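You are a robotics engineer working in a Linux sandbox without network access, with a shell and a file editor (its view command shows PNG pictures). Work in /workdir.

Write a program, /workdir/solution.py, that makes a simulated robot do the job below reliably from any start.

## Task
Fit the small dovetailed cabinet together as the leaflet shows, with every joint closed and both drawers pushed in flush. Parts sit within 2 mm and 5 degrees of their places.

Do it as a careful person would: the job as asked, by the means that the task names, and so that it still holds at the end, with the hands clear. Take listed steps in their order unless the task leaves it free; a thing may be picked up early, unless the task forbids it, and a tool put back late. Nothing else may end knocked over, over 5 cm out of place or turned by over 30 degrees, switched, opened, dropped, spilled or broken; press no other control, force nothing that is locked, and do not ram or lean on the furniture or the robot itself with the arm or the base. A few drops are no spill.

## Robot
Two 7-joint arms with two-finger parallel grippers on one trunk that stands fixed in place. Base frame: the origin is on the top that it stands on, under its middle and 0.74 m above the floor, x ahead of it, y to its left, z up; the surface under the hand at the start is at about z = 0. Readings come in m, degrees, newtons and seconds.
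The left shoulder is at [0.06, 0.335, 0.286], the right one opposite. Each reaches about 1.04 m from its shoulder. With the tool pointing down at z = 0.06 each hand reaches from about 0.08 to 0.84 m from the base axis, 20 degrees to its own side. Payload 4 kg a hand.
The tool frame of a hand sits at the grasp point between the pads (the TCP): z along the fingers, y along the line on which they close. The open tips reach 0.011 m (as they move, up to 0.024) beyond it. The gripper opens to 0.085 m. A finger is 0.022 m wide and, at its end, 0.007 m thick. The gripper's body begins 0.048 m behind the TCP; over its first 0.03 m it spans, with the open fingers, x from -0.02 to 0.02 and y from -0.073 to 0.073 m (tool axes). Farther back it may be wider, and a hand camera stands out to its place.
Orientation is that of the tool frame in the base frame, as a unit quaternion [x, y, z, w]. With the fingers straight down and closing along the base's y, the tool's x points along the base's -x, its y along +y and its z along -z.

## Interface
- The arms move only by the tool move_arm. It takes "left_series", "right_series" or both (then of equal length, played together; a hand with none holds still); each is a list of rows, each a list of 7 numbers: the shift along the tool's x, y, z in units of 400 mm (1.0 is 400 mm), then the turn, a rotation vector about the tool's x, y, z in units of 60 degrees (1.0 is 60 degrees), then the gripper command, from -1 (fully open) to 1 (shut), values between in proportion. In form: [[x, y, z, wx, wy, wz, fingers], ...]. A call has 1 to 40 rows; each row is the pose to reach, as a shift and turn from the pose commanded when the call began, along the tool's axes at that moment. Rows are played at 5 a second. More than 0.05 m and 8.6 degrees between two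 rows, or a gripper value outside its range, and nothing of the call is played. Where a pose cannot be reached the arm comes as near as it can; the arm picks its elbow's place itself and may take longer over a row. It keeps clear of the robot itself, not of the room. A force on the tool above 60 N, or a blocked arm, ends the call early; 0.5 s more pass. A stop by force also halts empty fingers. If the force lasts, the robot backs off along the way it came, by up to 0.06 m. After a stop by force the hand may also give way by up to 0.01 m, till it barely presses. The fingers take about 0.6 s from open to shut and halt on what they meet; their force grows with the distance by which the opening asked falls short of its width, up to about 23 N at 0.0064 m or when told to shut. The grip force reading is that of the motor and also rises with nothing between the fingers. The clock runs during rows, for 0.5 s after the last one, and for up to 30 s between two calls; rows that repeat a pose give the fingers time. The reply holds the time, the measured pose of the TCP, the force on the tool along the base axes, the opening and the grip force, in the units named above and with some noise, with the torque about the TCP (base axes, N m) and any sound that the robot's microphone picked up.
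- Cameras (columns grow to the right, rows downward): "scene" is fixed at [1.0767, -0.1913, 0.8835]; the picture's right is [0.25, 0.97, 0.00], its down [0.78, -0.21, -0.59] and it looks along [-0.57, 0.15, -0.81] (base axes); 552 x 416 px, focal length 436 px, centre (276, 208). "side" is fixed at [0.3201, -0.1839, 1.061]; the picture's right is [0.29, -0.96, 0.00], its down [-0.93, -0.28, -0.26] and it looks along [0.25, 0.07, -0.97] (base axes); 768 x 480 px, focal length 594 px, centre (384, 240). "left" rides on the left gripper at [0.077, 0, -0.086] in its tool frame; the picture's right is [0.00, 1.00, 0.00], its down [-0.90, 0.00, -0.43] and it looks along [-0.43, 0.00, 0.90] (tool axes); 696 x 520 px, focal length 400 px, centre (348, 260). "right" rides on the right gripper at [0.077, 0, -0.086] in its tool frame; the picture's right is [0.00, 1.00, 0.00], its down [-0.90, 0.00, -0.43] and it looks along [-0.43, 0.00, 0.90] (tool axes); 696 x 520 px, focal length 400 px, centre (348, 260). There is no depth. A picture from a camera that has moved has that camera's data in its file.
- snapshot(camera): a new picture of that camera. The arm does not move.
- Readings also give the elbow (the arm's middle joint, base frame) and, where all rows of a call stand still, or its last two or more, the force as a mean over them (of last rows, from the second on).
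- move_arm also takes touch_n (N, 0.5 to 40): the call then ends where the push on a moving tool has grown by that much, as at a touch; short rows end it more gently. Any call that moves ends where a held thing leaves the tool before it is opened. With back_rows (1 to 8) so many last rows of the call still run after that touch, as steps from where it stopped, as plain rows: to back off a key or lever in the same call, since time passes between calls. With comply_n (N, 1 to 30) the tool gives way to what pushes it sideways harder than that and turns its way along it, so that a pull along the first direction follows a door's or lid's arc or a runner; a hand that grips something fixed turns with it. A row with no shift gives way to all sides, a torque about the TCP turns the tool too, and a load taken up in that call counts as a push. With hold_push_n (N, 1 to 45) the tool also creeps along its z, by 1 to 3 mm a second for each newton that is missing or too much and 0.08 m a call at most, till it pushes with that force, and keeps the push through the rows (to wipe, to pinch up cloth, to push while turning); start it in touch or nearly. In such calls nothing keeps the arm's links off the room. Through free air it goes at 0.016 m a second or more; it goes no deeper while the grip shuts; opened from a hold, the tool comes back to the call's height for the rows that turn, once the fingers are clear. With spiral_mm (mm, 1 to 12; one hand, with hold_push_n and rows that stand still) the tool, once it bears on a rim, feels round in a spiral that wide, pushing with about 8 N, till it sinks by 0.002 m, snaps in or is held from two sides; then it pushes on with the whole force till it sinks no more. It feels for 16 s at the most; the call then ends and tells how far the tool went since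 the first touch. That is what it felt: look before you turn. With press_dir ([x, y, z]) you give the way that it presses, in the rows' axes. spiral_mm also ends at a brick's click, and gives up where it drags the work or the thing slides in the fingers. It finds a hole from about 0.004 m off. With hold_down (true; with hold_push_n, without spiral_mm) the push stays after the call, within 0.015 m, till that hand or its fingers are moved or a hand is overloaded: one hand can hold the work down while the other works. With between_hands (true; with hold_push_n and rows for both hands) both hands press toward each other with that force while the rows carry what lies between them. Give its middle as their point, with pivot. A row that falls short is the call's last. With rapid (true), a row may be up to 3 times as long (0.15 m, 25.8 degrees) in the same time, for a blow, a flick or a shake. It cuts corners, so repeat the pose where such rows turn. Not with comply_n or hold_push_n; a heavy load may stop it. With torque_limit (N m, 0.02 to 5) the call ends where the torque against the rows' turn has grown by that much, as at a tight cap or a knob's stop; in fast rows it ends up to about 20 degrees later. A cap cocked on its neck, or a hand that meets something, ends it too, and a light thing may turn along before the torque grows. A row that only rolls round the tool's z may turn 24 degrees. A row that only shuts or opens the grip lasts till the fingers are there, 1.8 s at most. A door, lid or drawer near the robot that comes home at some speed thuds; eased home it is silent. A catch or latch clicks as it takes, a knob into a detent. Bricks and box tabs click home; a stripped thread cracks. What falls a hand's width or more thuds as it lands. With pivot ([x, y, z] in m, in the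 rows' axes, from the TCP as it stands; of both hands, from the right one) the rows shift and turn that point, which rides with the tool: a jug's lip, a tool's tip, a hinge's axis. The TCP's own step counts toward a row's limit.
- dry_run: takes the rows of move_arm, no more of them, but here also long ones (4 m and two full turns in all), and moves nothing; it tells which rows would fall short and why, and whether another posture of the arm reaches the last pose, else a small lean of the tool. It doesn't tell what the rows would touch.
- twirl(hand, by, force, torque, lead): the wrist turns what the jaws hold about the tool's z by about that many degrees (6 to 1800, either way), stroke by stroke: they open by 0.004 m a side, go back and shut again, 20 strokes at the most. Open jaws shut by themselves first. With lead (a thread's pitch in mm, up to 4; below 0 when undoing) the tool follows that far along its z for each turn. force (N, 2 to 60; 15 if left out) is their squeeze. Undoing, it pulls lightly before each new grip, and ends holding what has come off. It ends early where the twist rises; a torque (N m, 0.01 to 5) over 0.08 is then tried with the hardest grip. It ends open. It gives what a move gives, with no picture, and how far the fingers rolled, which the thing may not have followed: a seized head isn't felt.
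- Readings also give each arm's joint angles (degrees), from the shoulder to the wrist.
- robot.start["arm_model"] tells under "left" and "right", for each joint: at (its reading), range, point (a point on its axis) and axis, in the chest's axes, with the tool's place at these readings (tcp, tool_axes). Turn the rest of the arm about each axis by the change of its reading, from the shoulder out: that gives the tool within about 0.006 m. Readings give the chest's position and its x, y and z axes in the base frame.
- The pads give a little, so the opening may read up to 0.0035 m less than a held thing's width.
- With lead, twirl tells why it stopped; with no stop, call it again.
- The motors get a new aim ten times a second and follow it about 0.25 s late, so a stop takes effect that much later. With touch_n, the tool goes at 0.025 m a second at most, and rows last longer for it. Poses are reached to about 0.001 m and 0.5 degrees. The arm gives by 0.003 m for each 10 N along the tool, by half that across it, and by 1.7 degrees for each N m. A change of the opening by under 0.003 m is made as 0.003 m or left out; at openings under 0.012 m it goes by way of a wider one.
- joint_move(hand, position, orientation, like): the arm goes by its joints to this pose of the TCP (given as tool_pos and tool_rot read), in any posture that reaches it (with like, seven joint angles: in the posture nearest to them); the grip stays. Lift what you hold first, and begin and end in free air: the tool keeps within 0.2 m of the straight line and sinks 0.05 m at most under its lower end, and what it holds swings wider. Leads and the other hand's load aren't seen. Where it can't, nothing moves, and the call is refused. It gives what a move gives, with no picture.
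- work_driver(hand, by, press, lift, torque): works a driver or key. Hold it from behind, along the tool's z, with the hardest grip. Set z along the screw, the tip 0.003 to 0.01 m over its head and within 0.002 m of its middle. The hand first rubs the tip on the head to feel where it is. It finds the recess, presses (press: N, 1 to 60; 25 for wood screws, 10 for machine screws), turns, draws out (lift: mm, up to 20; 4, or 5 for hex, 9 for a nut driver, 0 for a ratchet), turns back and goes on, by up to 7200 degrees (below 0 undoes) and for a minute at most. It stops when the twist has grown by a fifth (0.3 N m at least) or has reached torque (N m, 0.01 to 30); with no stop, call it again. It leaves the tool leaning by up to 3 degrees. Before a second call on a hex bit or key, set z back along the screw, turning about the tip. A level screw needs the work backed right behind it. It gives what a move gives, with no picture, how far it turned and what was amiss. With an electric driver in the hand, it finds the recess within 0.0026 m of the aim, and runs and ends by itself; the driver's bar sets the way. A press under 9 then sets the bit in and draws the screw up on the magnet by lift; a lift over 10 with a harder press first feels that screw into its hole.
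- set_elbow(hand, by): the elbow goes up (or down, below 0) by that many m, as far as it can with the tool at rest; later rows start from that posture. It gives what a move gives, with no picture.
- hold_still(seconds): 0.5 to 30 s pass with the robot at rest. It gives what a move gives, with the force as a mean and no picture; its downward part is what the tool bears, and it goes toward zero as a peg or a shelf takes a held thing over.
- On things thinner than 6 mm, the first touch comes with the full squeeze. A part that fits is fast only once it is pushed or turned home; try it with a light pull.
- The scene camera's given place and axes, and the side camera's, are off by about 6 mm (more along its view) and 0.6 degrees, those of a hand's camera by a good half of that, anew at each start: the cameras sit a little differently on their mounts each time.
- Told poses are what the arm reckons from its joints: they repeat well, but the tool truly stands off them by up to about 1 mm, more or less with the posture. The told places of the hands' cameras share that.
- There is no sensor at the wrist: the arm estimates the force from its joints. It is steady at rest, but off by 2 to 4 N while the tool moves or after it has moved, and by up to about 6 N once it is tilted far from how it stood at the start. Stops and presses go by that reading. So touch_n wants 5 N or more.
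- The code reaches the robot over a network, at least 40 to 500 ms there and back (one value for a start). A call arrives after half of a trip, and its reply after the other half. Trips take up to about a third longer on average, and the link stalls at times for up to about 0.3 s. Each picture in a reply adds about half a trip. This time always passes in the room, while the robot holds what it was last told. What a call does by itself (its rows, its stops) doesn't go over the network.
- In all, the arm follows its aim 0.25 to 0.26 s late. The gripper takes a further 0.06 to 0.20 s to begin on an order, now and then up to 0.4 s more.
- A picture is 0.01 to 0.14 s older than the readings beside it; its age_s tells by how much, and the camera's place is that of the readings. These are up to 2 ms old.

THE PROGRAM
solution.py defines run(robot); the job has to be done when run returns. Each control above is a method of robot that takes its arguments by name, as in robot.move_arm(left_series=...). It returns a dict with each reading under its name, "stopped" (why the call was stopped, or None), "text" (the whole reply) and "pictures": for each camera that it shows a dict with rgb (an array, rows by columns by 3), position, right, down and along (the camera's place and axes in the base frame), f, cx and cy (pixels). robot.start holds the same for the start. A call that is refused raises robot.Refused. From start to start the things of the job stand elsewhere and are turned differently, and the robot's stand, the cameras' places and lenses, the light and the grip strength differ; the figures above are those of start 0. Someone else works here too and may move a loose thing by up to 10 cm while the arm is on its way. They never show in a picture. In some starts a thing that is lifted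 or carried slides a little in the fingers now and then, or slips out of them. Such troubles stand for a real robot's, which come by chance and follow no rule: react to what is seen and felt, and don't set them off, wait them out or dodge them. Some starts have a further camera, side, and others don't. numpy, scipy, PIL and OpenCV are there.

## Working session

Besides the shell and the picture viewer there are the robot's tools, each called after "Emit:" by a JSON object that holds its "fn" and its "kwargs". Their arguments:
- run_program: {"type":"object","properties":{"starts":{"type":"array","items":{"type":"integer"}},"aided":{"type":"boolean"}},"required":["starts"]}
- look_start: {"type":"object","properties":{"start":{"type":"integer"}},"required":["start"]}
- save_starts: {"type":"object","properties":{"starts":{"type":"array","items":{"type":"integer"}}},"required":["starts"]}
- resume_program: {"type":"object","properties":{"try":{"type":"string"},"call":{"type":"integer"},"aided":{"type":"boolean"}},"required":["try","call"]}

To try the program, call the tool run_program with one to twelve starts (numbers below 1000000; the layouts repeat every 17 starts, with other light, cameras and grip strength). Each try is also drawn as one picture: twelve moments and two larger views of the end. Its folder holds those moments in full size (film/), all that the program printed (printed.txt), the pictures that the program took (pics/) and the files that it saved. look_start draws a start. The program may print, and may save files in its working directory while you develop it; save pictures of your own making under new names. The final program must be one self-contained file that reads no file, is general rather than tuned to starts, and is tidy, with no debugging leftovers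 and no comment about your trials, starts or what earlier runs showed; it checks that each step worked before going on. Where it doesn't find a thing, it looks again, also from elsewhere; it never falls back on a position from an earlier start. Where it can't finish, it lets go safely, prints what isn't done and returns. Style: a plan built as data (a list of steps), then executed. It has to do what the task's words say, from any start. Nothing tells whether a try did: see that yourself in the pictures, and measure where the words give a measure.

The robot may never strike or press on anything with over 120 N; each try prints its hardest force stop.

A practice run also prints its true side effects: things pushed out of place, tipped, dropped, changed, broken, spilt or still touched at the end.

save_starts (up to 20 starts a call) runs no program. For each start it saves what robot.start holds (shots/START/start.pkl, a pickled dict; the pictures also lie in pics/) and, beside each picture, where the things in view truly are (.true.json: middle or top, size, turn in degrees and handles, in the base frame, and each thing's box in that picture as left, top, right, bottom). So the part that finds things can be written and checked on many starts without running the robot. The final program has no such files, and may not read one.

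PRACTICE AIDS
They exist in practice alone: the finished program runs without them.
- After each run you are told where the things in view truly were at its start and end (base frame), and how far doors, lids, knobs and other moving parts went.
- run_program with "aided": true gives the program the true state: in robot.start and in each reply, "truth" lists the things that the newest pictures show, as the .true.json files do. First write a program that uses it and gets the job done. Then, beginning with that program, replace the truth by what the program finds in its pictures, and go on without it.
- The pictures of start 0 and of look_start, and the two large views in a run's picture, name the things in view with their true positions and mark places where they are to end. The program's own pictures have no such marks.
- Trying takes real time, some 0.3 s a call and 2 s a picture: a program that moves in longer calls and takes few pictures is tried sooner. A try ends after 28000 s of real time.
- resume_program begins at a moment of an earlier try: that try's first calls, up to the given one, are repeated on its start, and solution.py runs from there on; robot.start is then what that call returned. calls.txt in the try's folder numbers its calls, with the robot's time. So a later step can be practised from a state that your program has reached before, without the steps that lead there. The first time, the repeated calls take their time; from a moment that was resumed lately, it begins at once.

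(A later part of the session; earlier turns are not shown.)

Emit:
{"fn": "run_program", "kwargs": {"starts": [119,120,131,135,121,122,123,124]}}

```text
start 119: the program ran to its end; ended at 804 s after 381 calls; force stops 0; side effects: none; picture: runs/021_start119/film.png
truly, at the start (base frame, m): cabinet top middle [0.632, 0.143, 0.005], turned 161.0 degrees; cabinet side middle [0.245, -0.035, 0.036], turned 180.0 degrees; small drawer middle [0.639, -0.089, 0.02], turned 141.0 degrees; cabinet side middle [0.355, -0.035, 0.036], turned 0.0 degrees; small drawer middle [0.809, -0.163, 0.02], turned 99.0 degrees; divider middle [0.3, -0.035, 0.029], turned 0.0 degrees; back panel middle [0.3, 0.117, 0.028], turned 0.0 degrees; cabinet handle middle [0.198, 0.071, 0.015], turned -100.0 degrees; leaflet middle [0.58, 0.358, 0.133], turned 3.0 degrees; cabinet bottom middle [0.53, 0.045, 0.014], turned 0.0 degrees
truly, at the end (base frame, m): cabinet top middle [0.531, 0.046, 0.064], turned 0.0 degrees; cabinet side middle [0.466, 0.046, 0.039], turned -180.0 degrees; small drawer middle [0.563, 0.033, 0.039], turned 0.0 degrees; cabinet side middle [0.596, 0.046, 0.039], turned 0.0 degrees; small drawer middle [0.499, 0.034, 0.039], turned 0.0 degrees; divider middle [0.531, 0.041, 0.039], turned 0.0 degrees; back panel middle [0.531, 0.068, 0.039], turned 0.0 degrees; cabinet handle middle [0.531, 0.046, 0.077], turned 0.0 degrees
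real 1102 cpu 158 ['Trouble: not to be seen: drawer.', 'The cabinet is together.']

start 120: the program ran to its end; ended at 646 s after 302 calls; force stops 0; side effects: none; picture: runs/021_start120/film.png
truly, at the start (base frame, m): cabinet top middle [0.015, -0.149, 0.005], turned -123.0 degrees; cabinet side middle [0.115, 0.255, 0.036], turned 90.0 degrees; small drawer middle [0.384, -0.295, 0.02], turned 138.0 degrees; cabinet side middle [0.115, 0.145, 0.036], turned -90.0 degrees; small drawer middle [0.186, -0.167, 0.02], turned 70.0 degrees; divider middle [0.115, 0.2, 0.029], turned -90.0 degrees; back panel middle [0.267, 0.2, 0.028], turned -90.0 degrees; cabinet handle middle [0.222, 0.09, 0.015], turned -165.0 degrees; leaflet middle [0.499, 0.002, 0.133], turned -97.0 degrees
truly, at the end (base frame, m): cabinet top middle [0.195, -0.031, 0.064], turned -90.0 degrees; cabinet side middle [0.195, 0.034, 0.039], turned 89.0 degrees; small drawer middle [0.182, 0.001, 0.039], turned -91.0 degrees; cabinet side middle [0.194, -0.096, 0.039], turned -90.0 degrees; small drawer middle [0.182, -0.062, 0.039], turned -90.0 degrees; divider middle [0.189, -0.03, 0.039], turned -90.0 degrees; back panel middle [0.216, -0.031, 0.039], turned -90.0 degrees; cabinet handle middle [0.195, -0.031, 0.077], turned -90.0 degrees
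real 913 cpu 90 ['Trouble: the right arm has no free way.', 'The cabinet is together.']

start 131: the program ran to its end; ended at 635 s after 315 calls; force stops 0; side effects: none; picture: runs/021_start131/film.png
truly, at the start (base frame, m): cabinet top middle [0.648, -0.142, 0.005], turned 14.0 degrees; cabinet side middle [0.295, -0.085, 0.036], turned 180.0 degrees; small drawer middle [0.826, -0.177, 0.02], turned 163.0 degrees; cabinet side middle [0.405, -0.085, 0.036], turned 0.0 degrees; small drawer middle [0.602, 0.135, 0.02], turned -156.0 degrees; divider middle [0.35, -0.085, 0.029], turned 0.0 degrees; back panel middle [0.35, 0.067, 0.028], turned 0.0 degrees; cabinet handle middle [0.582, -0.098, 0.015], turned -6.0 degrees; leaflet middle [0.625, 0.319, 0.133], turned 1.0 degrees; cabinet bottom middle [0.58, -0.005, 0.014], turned 0.0 degrees
truly, at the end (base frame, m): cabinet top middle [0.581, -0.006, 0.064], turned 0.0 degrees; cabinet side middle [0.516, -0.006, 0.039], turned -180.0 degrees; small drawer middle [0.549, -0.018, 0.039], turned 1.0 degrees; cabinet side middle [0.646, -0.005, 0.039], turned 0.0 degrees; small drawer middle [0.613, -0.018, 0.039], turned 0.0 degrees; divider middle [0.581, -0.011, 0.039], turned 0.0 degrees; back panel middle [0.58, 0.016, 0.039], turned 0.0 degrees; cabinet handle middle [0.581, -0.006, 0.077], turned 0.0 degrees
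real 960 cpu 133 ['Trouble: the drawer is not where it was seen.', 'The cabinet is together.']

start 135: the program ran to its end; ended at 987 s after 565 calls; force stops 0; side effects: none; picture: runs/021_start135/film.png
truly, at the start (base frame, m): cabinet top middle [0.319, -0.148, 0.005], turned -1.0 degrees; cabinet side middle [0.265, 0.355, 0.036], turned 90.0 degrees; small drawer middle [0.244, -0.32, 0.02], turned -127.0 degrees; cabinet side middle [0.265, 0.245, 0.036], turned -90.0 degrees; small drawer middle [0.181, -0.22, 0.02], turned -55.0 degrees; divider middle [0.265, 0.3, 0.029], turned -90.0 degrees; back panel middle [0.417, 0.3, 0.028], turned -90.0 degrees; cabinet handle middle [0.43, 0.017, 0.009], turned -53.0 degrees; leaflet middle [0.644, 0.032, 0.133], turned -100.0 degrees; cabinet bottom middle [0.345, 0.07, 0.014], turned -90.0 degrees
truly, at the end (base frame, m): cabinet top middle [0.345, 0.07, 0.064], turned -91.0 degrees; cabinet side middle [0.346, 0.136, 0.039], turned 89.0 degrees; small drawer middle [0.333, 0.038, 0.039], turned -91.0 degrees; cabinet side middle [0.344, 0.005, 0.039], turned -91.0 degrees; small drawer middle [0.333, 0.102, 0.039], turned -91.0 degrees; divider middle [0.34, 0.07, 0.039], turned -91.0 degrees; back panel middle [0.367, 0.07, 0.039], turned -91.0 degrees; cabinet handle middle [0.345, 0.07, 0.077], turned 89.0 degrees
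real 1366 cpu 134 ['Trouble: the back panel does not go in.', 'Trouble: the top is not where it was seen.', 'The cabinet is together.']

start 121: the program ran to its end; ended at 540 s after 279 calls; force stops 0; side effects: none; picture: runs/021_start121/film.png
truly, at the start (base frame, m): cabinet top middle [0.387, -0.19, 0.005], turned 30.0 degrees; cabinet side middle [0.215, 0.255, 0.036], turned 90.0 degrees; small drawer middle [0.171, -0.126, 0.02], turned -110.0 degrees; cabinet side middle [0.215, 0.145, 0.036], turned -90.0 degrees; small drawer middle [0.457, -0.307, 0.02], turned -17.0 degrees; divider middle [0.215, 0.2, 0.029], turned -90.0 degrees; back panel middle [0.367, 0.2, 0.028], turned -90.0 degrees; cabinet handle middle [0.276, 0.333, 0.015], turned -65.0 degrees; cabinet bottom middle [0.295, -0.03, 0.014], turned -90.0 degrees; leaflet middle [0.607, -0.152, 0.133], turned -90.0 degrees
truly, at the end (base frame, m): cabinet top middle [0.294, -0.029, 0.064], turned -90.0 degrees; cabinet side middle [0.294, 0.036, 0.039], turned 90.0 degrees; small drawer middle [0.282, 0.003, 0.039], turned -90.0 degrees; cabinet side middle [0.293, -0.095, 0.039], turned -90.0 degrees; small drawer middle [0.281, -0.061, 0.039], turned -91.0 degrees; divider middle [0.288, -0.03, 0.039], turned -90.0 degrees; back panel middle [0.315, -0.03, 0.039], turned -90.0 degrees; cabinet handle middle [0.293, -0.029, 0.077], turned -90.0 degrees
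real 837 cpu 73 ['The cabinet is together.']

start 122: the program ran to its end; ended at 540 s after 307 calls; force stops 0; side effects: none; picture: runs/021_start122/film.png
truly, at the start (base frame, m): cabinet top middle [0.075, -0.189, 0.005], turned 118.0 degrees; cabinet side middle [0.215, 0.255, 0.036], turned 90.0 degrees; small drawer middle [0.17, 0.007, 0.02], turned -40.0 degrees; cabinet side middle [0.215, 0.145, 0.036], turned -90.0 degrees; small drawer middle [0.389, 0.055, 0.02], turned -146.0 degrees; divider middle [0.215, 0.2, 0.029], turned -90.0 degrees; back panel middle [0.367, 0.2, 0.028], turned -90.0 degrees; cabinet handle middle [0.151, 0.171, 0.015], turned -68.0 degrees; leaflet middle [0.612, 0.007, 0.133], turned -85.0 degrees; cabinet bottom middle [0.295, -0.03, 0.014], turned -90.0 degrees
truly, at the end (base frame, m): cabinet top middle [0.296, -0.029, 0.064], turned -90.0 degrees; cabinet side middle [0.296, 0.036, 0.039], turned 90.0 degrees; small drawer middle [0.283, 0.003, 0.039], turned -90.0 degrees; cabinet side middle [0.296, -0.095, 0.039], turned -90.0 degrees; small drawer middle [0.283, -0.061, 0.039], turned -90.0 degrees; divider middle [0.291, -0.03, 0.039], turned -90.0 degrees; back panel middle [0.318, -0.03, 0.039], turned -90.0 degrees; cabinet handle middle [0.296, -0.029, 0.077], turned -90.0 degrees
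real 817 cpu 67 ['Trouble: the back panel slipped out of the right hand.', 'The cabinet is together.']

start 123: the program ran to its end; ended at 573 s after 313 calls; force stops 0; side effects: none; picture: runs/021_start123/film.png
truly, at the start (base frame, m): cabinet top middle [0.158, -0.051, 0.005], turned -112.0 degrees; cabinet side middle [0.215, 0.305, 0.036], turned 90.0 degrees; small drawer middle [0.431, 0.109, 0.02], turned 135.0 degrees; cabinet side middle [0.215, 0.195, 0.036], turned -90.0 degrees; small drawer middle [0.378, -0.168, 0.02], turned 71.0 degrees; divider middle [0.215, 0.25, 0.029], turned -90.0 degrees; back panel middle [0.367, 0.25, 0.028], turned -90.0 degrees; cabinet handle middle [0.221, 0.381, 0.015], turned 81.0 degrees; leaflet middle [0.623, -0.098, 0.133], turned -90.0 degrees; cabinet bottom middle [0.295, 0.02, 0.014], turned -90.0 degrees
truly, at the end (base frame, m): cabinet top middle [0.294, 0.02, 0.064], turned -89.0 degrees; cabinet side middle [0.294, 0.085, 0.039], turned 91.0 degrees; small drawer middle [0.283, -0.012, 0.039], turned -90.0 degrees; cabinet side middle [0.295, -0.045, 0.039], turned -90.0 degrees; small drawer middle [0.281, 0.052, 0.039], turned -89.0 degrees; divider middle [0.289, 0.02, 0.039], turned -89.0 degrees; back panel middle [0.316, 0.02, 0.039], turned -89.0 degrees; cabinet handle middle [0.294, 0.02, 0.077], turned 91.0 degrees
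real 869 cpu 82 ['Trouble: the drawer slipped out of the right hand.', 'Trouble: the drawer slipped out of the right hand.', 'The cabinet is together.']

start 124: the program ran to its end; ended at 836 s after 512 calls; force stops 0; side effects: none; picture: runs/021_start124/film.png
truly, at the start (base frame, m): cabinet top middle [0.293, -0.15, 0.005], turned 42.0 degrees; cabinet side middle [0.165, 0.305, 0.036], turned 90.0 degrees; small drawer middle [0.166, -0.302, 0.02], turned 163.0 degrees; cabinet side middle [0.165, 0.195, 0.036], turned -90.0 degrees; small drawer middle [0.135, -0.113, 0.02], turned -159.0 degrees; divider middle [0.165, 0.25, 0.029], turned -90.0 degrees; back panel middle [0.317, 0.25, 0.028], turned -90.0 degrees; cabinet handle middle [0.137, -0.019, 0.015], turned -44.0 degrees; leaflet middle [0.582, 0.021, 0.133], turned -90.0 degrees; cabinet bottom middle [0.245, 0.02, 0.014], turned -90.0 degrees
truly, at the end (base frame, m): cabinet top middle [0.245, 0.02, 0.064], turned -90.0 degrees; cabinet side middle [0.246, 0.085, 0.039], turned 89.0 degrees; small drawer middle [0.234, 0.051, 0.039], turned -90.0 degrees; cabinet side middle [0.245, -0.045, 0.039], turned -90.0 degrees; small drawer middle [0.233, -0.012, 0.039], turned -90.0 degrees; divider middle [0.24, 0.02, 0.039], turned -90.0 degrees; back panel middle [0.267, 0.019, 0.039], turned -90.0 degrees; cabinet handle middle [0.245, 0.019, 0.077], turned -90.0 degrees
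real 1163 cpu 122 ['Trouble: the divider is not held so that it can go in.', 'Trouble: the divider does not go in.', 'The cabinet is together.']
```

```bash
cd /workdir && ls runs/021_start135 && cat > dev/s1.sh <<'EOF'
#!/bin/bash
# compact story of a try
grep -v "^  #\|hunt\|LENS\|CWD\|^     measure" /workdir/runs/$1/log.txt | sed 's/array//g; s/  */ /g' | cut -c1-${2:-150}
EOF
chmod +x dev/s1.sh && dev/s1.sh 021_start135 120 | sed -n '/fit (.back panel/,/fit (.divider/p' | sed 's/jig.*//' | head -120
```

```text
calls.txt
film
film.png
log.txt
pics
printed.txt
solution.py
views.pkl
===== fit ('back panel',)
PICK back panel right cost 34 w 4 open 24 lean 10 grip [-2. -0. 23.] at [417. 299. 27.] 
 observe rel [-0.19 21.81 83.03 0.12 -0.07 -0.17] grip [-1.6 -0.1 23.04] 
 observe rel [ 0.39 21.93 67.33 0.01 -0.09 -0.12] grip [-1.59 -0.09 23.05] 
 observe rel [-1.24 22.03 66.9 -0.52 -4.71 0.14] grip [ 0.58 -0.15 17.33] 
 lag 10.8
 observe rel [-0.7 21.81 74.11 -0.62 -4.73 0.1 ] grip [ 0.28 -0.17 17.14] 
 observe rel [ 0.15 21.72 60.85 0.17 -0.08 -0.1 ] grip [ 0.3 -0.12 17.15] 
 lag -0.4
 observe rel [-0.57 21.58 55.26 0.17 -0.04 -0.06] grip [ 1.02 -0.18 17.64] 
 lag -0.5
 observe rel [-1.68 21.92 23.33 0.09 2.36 -0.19] grip [-0.92 -0.2 23.04] 
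 lag 1.1
 observe rel [-0.66 22.32 62.19 0.01 1.83 0.41] grip [-1.47 -0.23 22.68] 
 observe rel [ 0.11 21.46 62.1 0.42 -0.43 -0.28] grip [-1.32 -0.22 22.78] 
 lag 1.2
 observe rel [-1.81 22.84 58.89 -0.16 -0.34 -0.07] grip [-0.61 -0.21 23.25] 
 lag 3.4
 observe rel [ 0.87 22.5 66.37 -0.87 0.37 -0.09] grip [-1.1 -0.22 22.93] 
 observe rel [-1.29 21. 61.09 0.93 -0.49 -0.61] grip [-0.67 -0.21 23.21] 
 lag 0.3
 observe rel [-0.57 21.18 57.44 0.48 -0.37 -0.62] grip [-1.07 -0.2 22.94] 
 lag 2.0
 observe rel [-0.37 20.7 68. 0.67 -0.45 -1.22] grip [-1.29 -0.2 22.8 ] 
 observe rel [-0.16 21.73 61.12 0.3 -0.48 -0.37] grip [-1.08 -0.22 22.94] 
 lag 0.3
 observe rel [ 0.21 22.51 58.44 0.02 -0.04 -0.59] grip [-1.07 -0.22 22.94] 
 lag 2.6
 observe rel [-0.17 22.38 67.82 0. -0.28 -0.54] grip [-1.29 -0.22 22.8 ] 
 observe rel [ 0.41 21.21 61.05 0.02 0.25 -1.52] grip [-1.08 -0.21 22.94] 
 lag -0.0
 observe rel [-0.15 21.27 56.94 -0.02 -0.43 -1.08] grip [-1.07 -0.21 22.94] 
 lag 1.6
 observe rel [-2.07 21.65 54.82 -0.48 -1.11 -0.97] grip [-0.81 -0.21 23.12] 
 lag 31.2
 observe rel [ 0.22 22.05 68.46 -0.53 -0.48 -1.29] grip [-1.05 -0.21 22.96] 
 observe rel [ 1.09 21.73 61.27 -0.04 0.14 -1.3 ] grip [-1.05 -0.23 22.96] 
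 lag 0.1
 observe rel [ 1.67 21.65 55.56 0.13 0.67 -1.39] grip [-1.04 -0.25 22.96] 
 lag 0.5
 observe rel [ 0.23 23.24 40.58 0.63 0.09 -1.69] grip [-1.15 -0.04 22.89] 
 lag 15.9
 observe rel [ 0.45 21.66 67.76 0.62 0.06 -2.19] grip [-1.04 -0.27 22.96] 
 observe rel [-0.91 21.47 60.69 -0.03 -0.03 -0.97] grip [-1.06 0.01 22.95] 
 lag -0.6
 observe rel [-0.06 20.34 47.38 -0.4 -4.13 -0.21] grip [-3.34 -0.35 30.55] 
 lag -3.8
 observe rel [-0.26 21.56 59.25 -0.41 -4.03 -0.08] grip [-2.98 -0.35 30.77] 
 observe rel [ 1.84 20.75 59.94 0.27 -0.22 -1.26] grip [-3.11 -0.33 30.69] 
 lag -1.2
 observe rel [ 0.87 21.03 54.95 -0.34 -0.22 -0.53] grip [-2.75 -0.34 30.91] 
 lag -0.6
 observe rel [-1.68 21.69 30.33 0.23 -3.23 -0.63] grip [-0.08 -0.42 33.14] 
 lag 9.1
 observe rel [-0.62 20.78 65.53 0.31 -3.24 -0.88] grip [-0.23 -0.35 33.07] 
 observe rel [-0.75 21.38 60.94 -0.19 -0.09 -0.93] grip [-0.13 -0.34 33.12] 
 lag -0.3
 observe rel [-1.15 21.5 55.36 -0.15 -0.09 -0.97] grip [-0.08 -0.35 33.14] 
 lag -0.4
 observe rel [ 0.58 22.06 30.18 0.07 -0.35 -1.16] grip [-0.93 -0.41 32.69] 
 lag 5.7
 observe rel [-1.03 20.58 67.4 0.4 -0.46 -1.12] grip [-0.09 -0.34 33.14] 
 observe rel [ 2.45 20.57 60.78 -0.19 -0.17 -0.67] grip [-0.43 -0.33 32.96] 
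 lag -0.4
 observe rel [ 1.15 21.05 55.53 -0.38 -0.13 -0.56] grip [-0.32 -0.34 33.02] 
 lag -0.2
 observe rel [ 0.84 22.24 30.9 0.2 -0.17 -0.59] grip [ 0.1 -0.4 33.24] 
 lag 6.2
 observe rel [ 2.33 22.35 67.6 -0.24 -0.5 -0.42] grip [-0.64 -0.31 32.85] 
 observe rel [-2.37 21.99 60.64 0.12 0.28 -0.45] grip [-0.08 -0.34 33.14] 
 lag -0.4
 observe rel [-1.26 20.99 55.41 0.35 -0.24 -0.6 ] grip [-0.06 -0.37 33.16] 
 lag -0.2
 observe rel [ 0.04 21.9 29.82 0.05 0.42 -0.43] grip [-1.04 -0.37 32.63] 
 lag 5.4
 observe rel [-2.03 21.32 67.85 0.17 -0.28 -0.55] grip [-0.08 -0.33 33.14] 
 observe rel [ 0.3 23.38 60.69 -0.16 -0.28 -0.34] grip [-0.02 -0.31 33.18] 
 lag -0.3
 observe rel [ 0.09 23.09 55.21 -0.17 -0.21 -0.42] grip [ 0.05 -0.11 33.21] 
 lag -0.4
 observe rel [ 0.76 22.52 30.99 -0.19 -0.34 -0.39] grip [-0.31 -0.4 33.02] 
 lag 6.5
 observe rel [ 0.52 23.43 67.22 0.01 -0.23 -0.38] grip [-0.23 -0.2 33.07] 
 observe rel [-0.12 20.37 60.37 -0.04 -0.18 -0.38] grip [-0.07 -0.34 33.15] 
 lag -0.8
 observe rel [-0.14 20.79 55.48 -0.26 -0.21 -0.19] grip [-0.18 -0.36 33.09] 
 lag -0.1
 observe rel [ 0.76 21.01 31.32 -0.47 -0.72 -0.68] grip [-1.28 -0.2 32.49] 
 lag 7.3
 observe rel [ 0.54 19.84 67.03 -0.07 -0.35 -0.74] grip [-0.51 -0.31 32.91] 
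 observe rel [ 1.46 21.04 60.6 -0.06 -0.21 -0.78] grip [-0.12 -0.33 33.12] 
 lag -0.5
 observe rel [ 5.72 20.62 56.45 -0.25 -14.93 -1.12] grip [-3.65 -0.69 30.36] 
 lag 17.6
 observe rel [ 6.64 20.7 69.06 -0.02 -15.16 -0.89] grip [-4.09 -0.32 30.1 ] 
 observe rel [-2.77 21.29 61. -0.12 0.03 -0.95] grip [-4.02 -0.42 30.14] 
 lag -0.3
 observe rel [-2.79 21.36 55.66 -0.08 0.07 -1.02] grip [-3.99 -0.41 30.16] 
 lag -0.1
 observe rel [-2.25 21.24 30.57 0.13 -0.81 -1.47] grip [-4.37 -0.59 29.93] 
 lag 6.6
Trouble: the back panel does not go in.
===== recover 
PUTDOWN right [ 540. -300. 19.85 -0. -0. -90. ]
INSPECT [('
SEATED side [ 1.69 0.16 0.38 0.14 1.99 -1.08] [25.5 27.1]
SEATED side [-1.87 0.38 -0.08 0.09 -0.19 0.12] [25.7 29. ]
===== fit ('back panel',)
PICK back panel right cost 36 w 4 open 24 lean 0 grip [ 0. 0. 22.] at [ 540. -307. 20.] 
 observe rel [ 0.22 22.67 82.15 0.3 -0.62 0.08] grip [ 0.42 0.12 20.64] 
 observe rel [ 1.86 22.5 68.5 0.36 0.63 0.05] grip [ 0.42 0.17 20.64] 
 observe rel [-0.27 22.11 61.3 -0.09 0.01 0.04] grip [ 0.42 0.17 20.64] 
 lag -0.0
 observe rel [ 0. 22.15 55.96 0.03 0.35 -0.06] grip [ 0.42 0.16 20.64] 
 lag 0.5
 observe rel [-0.63 21.89 27.49 -0.22 0.11 -0.03] grip [ 0.41 0.12 20.65] 
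 lag 2.8
 observe rel [ 0.18 22.41 67.1 -0.11 -0.32 -0.28] grip [ 0.4 0.16 20.63] 
 observe rel [-0.44 22.35 60.92 0.21 -0.06 -0.22] grip [ 0.41 0.18 20.64] 
 lag -0.4
```

```bash
cd /workdir && sed -n '/PICK back panel/,$p' runs/021_start135/log.txt | sed 's/jig \[.*\] grade/grade/; s/STOP stopped in row \([0-9]*\).*/STOP \1/; s/  */ /g' | cut -c1-150 | head -75
```

```text
PICK back panel right cost 34 w 4 open 24 lean 10 grip [-2. -0. 23.] at [417. 299. 27.] 
 #71 r move_ [345.2 122.8 130.2] F [-0.3 0.1 -1.3] w 24.0 t 117 
 #72 r joint [416.8 286.2 114. ] q [57. 60. -1. 45. -4. 67. 34.] dq 1 w 24.0 t 120 
 #73 r look 20 
 measure back panel [415.95 299.37 27.74 0. -0.03 -90.2 ] grade 0.77
 #74 r move_ {'touch_n': 9} [415.2 291.4 85.1] F [ 0.8 -1.7 1. ] w 24.0 t 123 
 #75 r move_ {'touch_n': 9} [415.5 297.6 50.8] F [ 0.6 -1.1 1.8] w 24.0 t 125 
 #76 r look 21 
 measure back panel [416.4 299.72 28. -0.07 -0.08 -89.94] grade 0.82
 #77 r move_ [415.6 297.5 50.9] F [ 0.9 -1.1 1.8] w 4.0 t 127 
 #78 r move_ [416. 297.1 115.9] F [-0.3 -0.8 -1.2] w 4.0 t 130 
 #79 r joint [411.9 202.3 147.5] q [52. 45. -2. 70. -6. 55. 40.] dq 2 w 4.0 t 132 
 #80 r joint [366.8 67.9 120.1] q [ 49. 33. 1. 100. -11. 40. 50.] dq 1 w 4.0 t 134 
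 #81 r look 22 
 hunt 0.76 [ 0.27 -4.46 0.76]
 hunt 0.77 [ 0.66 -1.51 -2.8 ]
 observe rel [-0.19 21.81 83.03 0.12 -0.07 -0.17] grip [-1.6 -0.1 23.04] grade 0.74 0.88
 #82 r move_ {'touch_n': 9} [366.9 68. 120.1] F [1.9 0.5 1.3] w 4.0 t 136 
 #83 r move_ {'touch_n': 9} [367. 67.4 104.7] F [ 0.2 -0.7 3.3] w 4.0 t 138 
 #84 r look 23 
 hunt 0.77 [ 0.93 1.34 -4.99]
 hunt 0.81 [ 4.68 -5.68 -7.14]
 observe rel [ 0.39 21.93 67.33 0.01 -0.09 -0.12] grip [-1.59 -0.09 23.05] grade 0.73 0.84
 #85 r move_ [367.1 67.4 104.8] F [ 0.2 -0.7 3.3] w 4.0 t 140 
 #86 r move_ {'touch_n': 9} [367. 67.9 98.3] F [ 0.4 -0.5 2.1] w 4.0 t 142 
 #87 r look 24 
 hunt 0.78 [ 1.82 0.25 -7.75]
 hunt 0.81 [ 4.03 -5.51 -4.64]
 observe rel [-1.24 22.03 66.9 -0.52 -4.71 0.14] grip [ 0.58 -0.15 17.33] grade 0.81 0.84
 lag 10.8
 #88 r move_ [366.8 67.4 105.1] F [ 0.2 -0.2 1.1] w 4.0 t 144 
 #89 r look 25 
 observe rel [-0.7 21.81 74.11 -0.62 -4.73 0.1 ] grip [ 0.28 -0.17 17.14] grade 0.83 0.86
 #90 r move_ [366.9 65.9 98.4] F [ 0.1 -0.3 1.6] w 4.0 t 146 
 #91 r move_ {'touch_n': 9} [366.9 65.5 91.8] F [-0.3 -0.5 1.7] w 4.0 t 148 
 #92 r look 26 
 hunt 0.84 [ 0.11 2.34 -1.4 ]
 hunt 0.85 [ 0.09 2.46 -1.34]
 observe rel [ 0.15 21.72 60.85 0.17 -0.08 -0.1 ] grip [ 0.3 -0.12 17.15] grade 0.79 0.84
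 lag -0.4
 #93 r move_ {'touch_n': 9} [367.1 65.3 86.8] F [-1.1 -0.8 1.8] w 4.0 t 150 
 #94 r look 27 
 observe rel [-0.57 21.58 55.26 0.17 -0.04 -0.06] grip [ 1.02 -0.18 17.64] grade 0.80 0.81
 lag -0.5
 #95 r move_ {'touch_n': 9} [366.5 67. 60.6] F [-2.5 -0.5 9.6] w 4.0 t 157 
 #96 r look 28 
 hunt 0.85 [-2.34 5.64 2.28]
 observe rel [-1.68 21.92 23.33 0.09 2.36 -0.19] grip [-0.92 -0.2 23.04] grade 0.84 0.85
 lag 1.1
 #97 r move_ [366.5 65.1 86.8] F [-0.7 -1.4 -0.8] w 4.0 t 159 
 #98 r move_ [366.6 65.1 91.6] F [-1. -1.3 0.2] w 4.0 t 160 
 #99 r move_ [367. 65.6 98.2] F [-1.1 -1.2 0.3] w 4.0 t 161 
 #100 r look 29 
 observe rel [-0.66 22.32 62.19 0.01 1.83 0.41] grip [-1.47 -0.23 22.68] grade 0.81 0.84
 #101 r move_ [365.9 64.9 103.8] F [ 0.1 -0.7 -0.1] w 4.0 t 163 
 #102 r move_ {'touch_n': 9} [366.1 65.2 98.4] F [-0.1 -1. 4.8] w 4.0 t 165 
 #103 r look 30 
 hunt 0.83 [ 2.72 -3.18 -5.01]
 hunt 0.83 [ 2.23 0.44 -4.24]
 observe rel [ 0.11 21.46 62.1 0.42 -0.43 -0.28] grip [-1.32 -0.22 22.78] grade 0.79 0.80
 lag 1.2
 #104 r move_ {'touch_n': 9} [367.1 64.7 94.6] F [-1.3 -0.2 7.1] w 4.0 t 168 
 #105 r look 31 
 hunt 0.85 [ 3.81 -4.78 -10.4 ]
 hunt 0.86 [ 4.48 -3.9 -12.04]
 observe rel [-1.81 22.84 58.89 -0.16 -0.34 -0.07] grip [-0.61 -0.21 23.25] grade 0.78 0.60
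 lag 3.4
 #106 r move_ [366.1 64.7 97. ] F [ 0. -1.2 -0.1] w 4.0 t 170 
 #107 r move_ [366.2 65. 103.8] F [ 0.4 -0.9 -0.9] w 4.0 t 171 
 #108 r look 32 
 hunt 0.80 [ 0.2 1.79 -1.48]
 hunt 0.80 [ 0.17 1.98 -1.41]
 observe rel [ 0.87 22.5 66.37 -0.87 0.37 -0.09] grip [-1.1 -0.22 22.93] grade 0.78 0.84
 #109 r move_ [364.9 66.1 105. ] F [ 0.8 0.5 -0.5] w 4.0 t 172 
 #110 r move_ {'touch_n': 9} [365.3 66.3 98.1] F [0.5 0.2 1.8] w 4.0 t 175 
```

```bash
cd /workdir && sed -n '/PICK divider/,$p' runs/021_start124/log.txt | sed 's/jig \[.*\] grade/grade/; s/STOP stopped in row \([0-9]*\).*/STOP \1/; s/  */ /g; s/move_//; s/{.touch_n.: 9}/T/' | cut -c1-130 | head -60; dev/s1.sh 021_start124 120 | sed -n '/fit (.divider/,/fit (.top/p' | sed 's/jig.*//' | grep -v lag | awk 'NR>8' | head -70
```

```text
PICK divider right cost 32 w 8 open 28 lean 0 grip [ 0. 0. 25.] at [165. 250. 29.] 
 #92 r  [266.5 18.9 124.8] F [ 1.3 0.4 -1. ] w 28.0 t 145 
 #93 r joint [236.3 143.1 124.6] q [ 69. 37. -0. 90. 0. 54. -24.] dq 1 w 28.0 t 149 
 #94 r joint [164.3 249.5 118.9] q [ 80. 47. 0. 70. -0. 63. -79.] dq 0 w 28.0 t 152 
 #95 r look 26 
 measure divider [164.33 249.84 28.14 -0.01 -0.07 -90.17] grade 0.67
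 #96 r  T [164.6 249.6 87.3] F [0.8 1.2 1.4] w 28.0 t 154 
 #97 r  T [164.5 249.3 52.6] F [ 1.5 -0.7 -0.1] w 28.0 t 157 
 #98 r look 27 
 measure divider [164.45 249.7 28.71 -0.02 -0.05 -89.97] grade 0.71
 #99 r  [164.5 249.5 52.9] F [ 1.7 -1. 0.1] w 8.0 t 158 
 #100 r  [164.6 249.9 118.1] F [ 1.3 -0.2 -0.8] w 8.0 t 161 
 #101 r joint [238. 195.4 215.8] q [ 71. 30. 0. 85. -0. 54. -71.] dq 0 w 8.0 t 163 
 #102 r joint [239.7 19.4 112.6] q [ 62. 27. -0. 113. -0. 41. -62.] dq 0 w 8.0 t 165 
 #103 r look 28 
 hunt 0.69 [ 0.26 -0.27 -0.13]
 hunt 0.70 [ 0.36 -0.36 -0.18]
 observe rel [ 0.57 -5.16 74.08 -0.43 0.02 0.08] grip [-0.05 -0.04 24.12] grade 0.66 0.77
 #104 r  T [239.1 20.1 112.9] F [ 0.9 0.1 -1.4] w 8.0 t 166 
 #105 r  T [238.7 19.6 69.8] F [ 1.9 0. -0.9] w 8.0 t 169 
 #106 r look 29 
 hunt 0.64 [ 2.58 1.11 -8.58]
 hunt 0.50 [ 1.46 6.69 -37.9 ]
 observe rel [ 0.68 -7.24 30.6 -8.31 -0.28 0.14] grip [-1.08 -0.09 24.95] grade 0.63 0.78
 #107 r  [235.8 20.2 70.9] F [-1.2 0.3 -0.7] w 8.0 t 172 
 #108 r  T [235.1 20.4 65.4] F [-4.8 -0.3 3.8] w 8.0 t 174 
 #109 r look 30 
 hunt 0.62 [ 0.08 0.03 -0.33]
 hunt 0.63 [ 5.72 -1.39 -13.03]
 observe rel [-0.17 -8.24 26.28 -0.09 -0.07 0.2 ] grip [-1.12 -0.01 24.92] grade 0.61 0.77
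 lag 1.9
 #110 r  [236. 19.8 70.5] F [-2.2 1.3 -2.2] w 8.0 t 176 
 #111 r look 31 
 hunt 0.75 [-2.29 -1.34 9.02]
 hunt 0.75 [ 0.41 -0.58 0.43]
 observe rel [ 0.08 -5.73 29.95 9.33 -0.31 -0.18] grip [ 0.52 -0.02 23.46] grade 0.74 0.26
 #112 r  [239.8 19.5 72.1] F [ 1.8 0. -0.9] w 8.0 t 179 
 #113 r  T [239.8 19.4 65.3] F [1.8 0.4 0.2] w 8.0 t 181 
 #114 r look 32 
 hunt 0.50 [ 0.98 0.47 -3.33]
 hunt 0.39 [ 19.65 -1.04 -17.78]
 observe rel [ 0.65 -5.44 27.52 -0.25 0.05 0.41] grip [ 0.52 -0.03 23.46] grade 0.56 0.78
 lag 3.2
 #115 r  [239.9 19.5 72.4] F [ 1.8 -0.3 -1.2] w 8.0 t 182 
 #116 r look 33 
 hunt 0.66 [ 2.83 1.19 -9.82]
 hunt 0.40 [18.04 -1.53 -8.57]
 observe rel [ 0.21 -6.29 33.44 -10.18 0. 0.46] grip [-0.65 -0.04 24.41] grade 0.66 0.78
 #117 r  [234.9 19.4 70.1] F [-2.4 -0.6 -0.4] w 8.0 t 185 
 #118 r  T [234.2 20. 65.7] F [-4. -1.3 6.8] w 8.0 t 187 
 #119 r look 34 
 hunt 0.71 [-0.01 -0.14 0.55]
 hunt 0.68 [ 6.2 -1.65 -15.04]
 observe rel [-0.13 -8.14 27.23 0.53 0.01 0.12] grip [-0.66 0.03 24.38] grade 0.68 0.79
 lag 3.0
 #120 r  [234.7 19.4 69.4] F [-2.4 -0.1 -1.9] w 8.0 t 189 
 #121 r look 35 
 hunt 0.80 [-2.44 -1.39 10.24]
 hunt 0.80 [ 0.14 -0.19 0.14]
 observe rel [ 0.23 -7.75 30.31 13.57 -0.08 0.08] grip [ 1.27 -0.02 22.74] grade 0.80 0.73
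 observe rel [-0.13 -8.14 27.23 0.53 0.01 0.12] grip [-0.66 0.03 24.38] 
 observe rel [ 0.23 -7.75 30.31 13.57 -0.08 0.08] grip [ 1.27 -0.02 22.74] 
 observe rel [-0.02 -4.14 26.65 -2.43 0.22 -0. ] grip [ 1.26 -0.01 22.74] 
 observe rel [ 0.53 -3.7 32.71 -1.99 0.05 0.1 ] grip [ 1.27 0.02 22.73] 
 observe rel [ 0.3 -4.89 26.29 -1.21 -0.09 0.1 ] grip [ 1.27 0.02 22.74] 
 observe rel [ 0.75 -5.72 31.26 -7.47 -0.14 0.08] grip [ 0.61 0.01 23.46] 
 observe rel [ -0.14 -10.76 34.9 -41.16 -0.16 0.07] grip [-3.71 0.1 15.06] 
 observe rel [ -0.34 -10.81 38.86 -41.11 -0.18 0.04] grip [-3.71 0.07 15.06] 
Trouble: the divider is not held so that it can go in.
===== recover 
PUTDOWN right [420. 360. 22.8 0. 0. -60. ]
REFOUND divider [377.8 336.47 23.22 -0.09 -0.08 119.91] False
INSPECT [('
SEATED side [-0.22 0.49 0.04 -0.04 -0.06 -0.13] [20. 21.6]
SEATED side [ 0.21 0.29 0.2 -0.04 0.02 0.01] [23.9 29.7]
SEATED back panel [ 0.17 -0.39 0.14 0.21 -0.05 -0.15] [2.6 4.1]
===== fit ('divider',)
PICK divider right cost 45 w 8 open 28 lean 10 grip [-3. -0. 26.] at [378. 336. 23.] 
 observe rel [ 0.51 -2.53 77.08 2.35 -0.09 -0.11] grip [ 0.3 0.02 23.77] 
 observe rel [-0.18 -5.62 31.51 -0.25 0.07 -0.02] grip [ 0.29 0.01 23.79] 
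 observe rel [-0.15 -6.04 27.57 0.18 0. -0.06] grip [ 0.31 0.01 23.8 ] 
 observe rel [-0.04 -6. 31.8 0.02 0.08 0.02] grip [ 0.29 -0.01 23.78] 
 observe rel [-0.25 -5.88 27.54 0.23 0.04 0.02] grip [ 0.3 0.02 23.8 ] 
 observe rel [ 0.14 -5.95 30.89 0.05 0.03 0.05] grip [ 0.3 -0.01 23.79] 
 observe rel [-0.25 -5.72 27.56 0.26 0.04 0. ] grip [ 0.3 0.03 23.8 ] 
 observe rel [ 0.21 -6.18 30.84 0.08 0.01 0. ] grip [ 0.3 0.04 23.79] 
 observe rel [ 0.03 -4.97 27.63 0.27 0.05 -0.05] grip [ 0.3 -0.01 23.79] 
 observe rel [ 0.2 -5.07 31. 0.08 -0. -0. ] grip [ 0.29 0. 23.78] 
 observe rel [ 0.12 -5.69 27.56 0.33 0.05 -0.03] grip [ 0.3 -0.01 23.8 ] 
 observe rel [ 0.64 -6.28 30.87 0.15 0.01 -0. ] grip [ 0.3 -0. 23.79] 
 observe rel [-0.25 -5.49 27.56 0.34 0.05 0.06] grip [ 0.3 0.01 23.79] 
 observe rel [-0.13 -5.78 31.16 0.12 0.06 0.04] grip [ 0.3 0.02 23.79] 
 observe rel [ 0.09 -6.24 27.56 0.38 0.02 0.01] grip [ 0.29 0.02 23.79] 
 observe rel [ 0.47 -6.84 31.03 0.18 0.02 0.02] grip [ 0.31 0. 23.79] 
 observe rel [-0.27 -4.55 27.6 0.32 0.02 0.05] grip [ 0.3 -0.01 23.79] 
 observe rel [-0.26 -4.67 31.05 0.16 0.05 -0.03] grip [ 0.3 0.05 23.78] 
 observe rel [-0.26 -6.74 27.54 0.35 -0.05 0.06] grip [ 0.3 0.04 23.79] 
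 observe rel [ 0.11 -6.83 30.82 0.15 0.04 0.03] grip [ 0.3 -0.01 23.78] 
 observe rel [-0. -4.49 27.57 0.32 0.01 0.11] grip [ 0.3 -0. 23.79] 
 observe rel [ 0.3 -4.87 31.32 0.13 0.01 0.03] grip [ 0.3 0. 23.78] 
 observe rel [-0.13 -7.04 27.51 0.32 -0. 0.05] grip [ 0.3 0.01 23.79] 
 observe rel [ 0.32 -7.65 31.42 -0.08 -0.19 0.04] grip [ 0.31 -0. 23.79] 
 observe rel [-0.16 -3.99 27.65 0.04 -0.24 -0. ] grip [ 0.3 0.01 23.79] 
 observe rel [ 0.15 -4.3 31.02 -0.13 -0.22 0.06] grip [ 0.31 0. 23.79] 
 observe rel [ 0.01 -5.74 27.62 0.13 -0.21 0.02] grip [ 0.31 0.01 23.8 ] 
 observe rel [ 1.16 -5.47 31.38 -0.07 -0.21 0.09] grip [ 0.32 0.01 23.79] 
 observe rel [-0.39 -5.59 27.62 0.03 -0.24 0.09] grip [ 0.31 -0.02 23.8 ] 
 observe rel [-0.51 -5.58 30.46 -0.11 -0.24 0.08] grip [ 0.32 0.02 23.8 ] 
 observe rel [-0.19 -7.68 27.56 0.18 -0.26 0.08] grip [ 0.3 0.02 23.79] 
 observe rel [-0.31 -7.96 30.64 -0.04 -0.27 0.07] grip [ 0.3 0.01 23.78] 
 observe rel [-0.36 -3.34 27.63 0.25 -0.23 0.03] grip [ 0.31 0.02 23.79] 
Trouble: the divider does not go in.
===== recover 
PUTDOWN right [ 420. -240. 22.8 0. 0. 180. ]
INSPECT [('
SEATED side [-0.21 0.18 0.16 -0.14 -0.23 -0.57] [18.6 20.9]
SEATED side [ 0.25 0.32 0.14 -0.08 0.08 -0.08] [26.2 30.8]
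SEATED back panel [ 0.26 -0.14 0.06 0.27 -0.01 0.03] [2.8 4.2]
===== fit ('divider',)
PICK divider right cost 43 w 8 open 28 lean 20 grip [ 5. -0. 27.] at [ 420. -241. 23.] 
 observe rel [ 1.1 -5.36 73.73 0. -0.19 0.09] grip [ 5.43 0.11 26.73] 
 observe rel [-0.44 -5.52 31.49 -0.01 -0.07 0.03] grip [ 5.42 0.07 26.74] 
 observe rel [-0.42 -5.7 24.57 -0.07 -0.1 -0.02] grip [ 5.46 0.06 26.73] 
SEATED divider [ 0.21 -0.35 0.73 -0.62 -0.13 -0.14] [6.7 7.6]
===== inspect 
INSPECT [('
SEATED side [-0.16 0.34 0.13 -0.05 -0.08 -0.4 ] [22.4 24.7]
SEATED side [-0.06 1.02 -0.24 0.03 0.04 -0.11] [19.5 22.2]
SEATED divider [ 0.2 0.2 -0.04 0.15 -0.23 -0.21] [5. 6.1]
SEATED back panel [ 0.63 -0.48 -0.15 0.02 -0.09 -0.01] [1.9 3.7]
```

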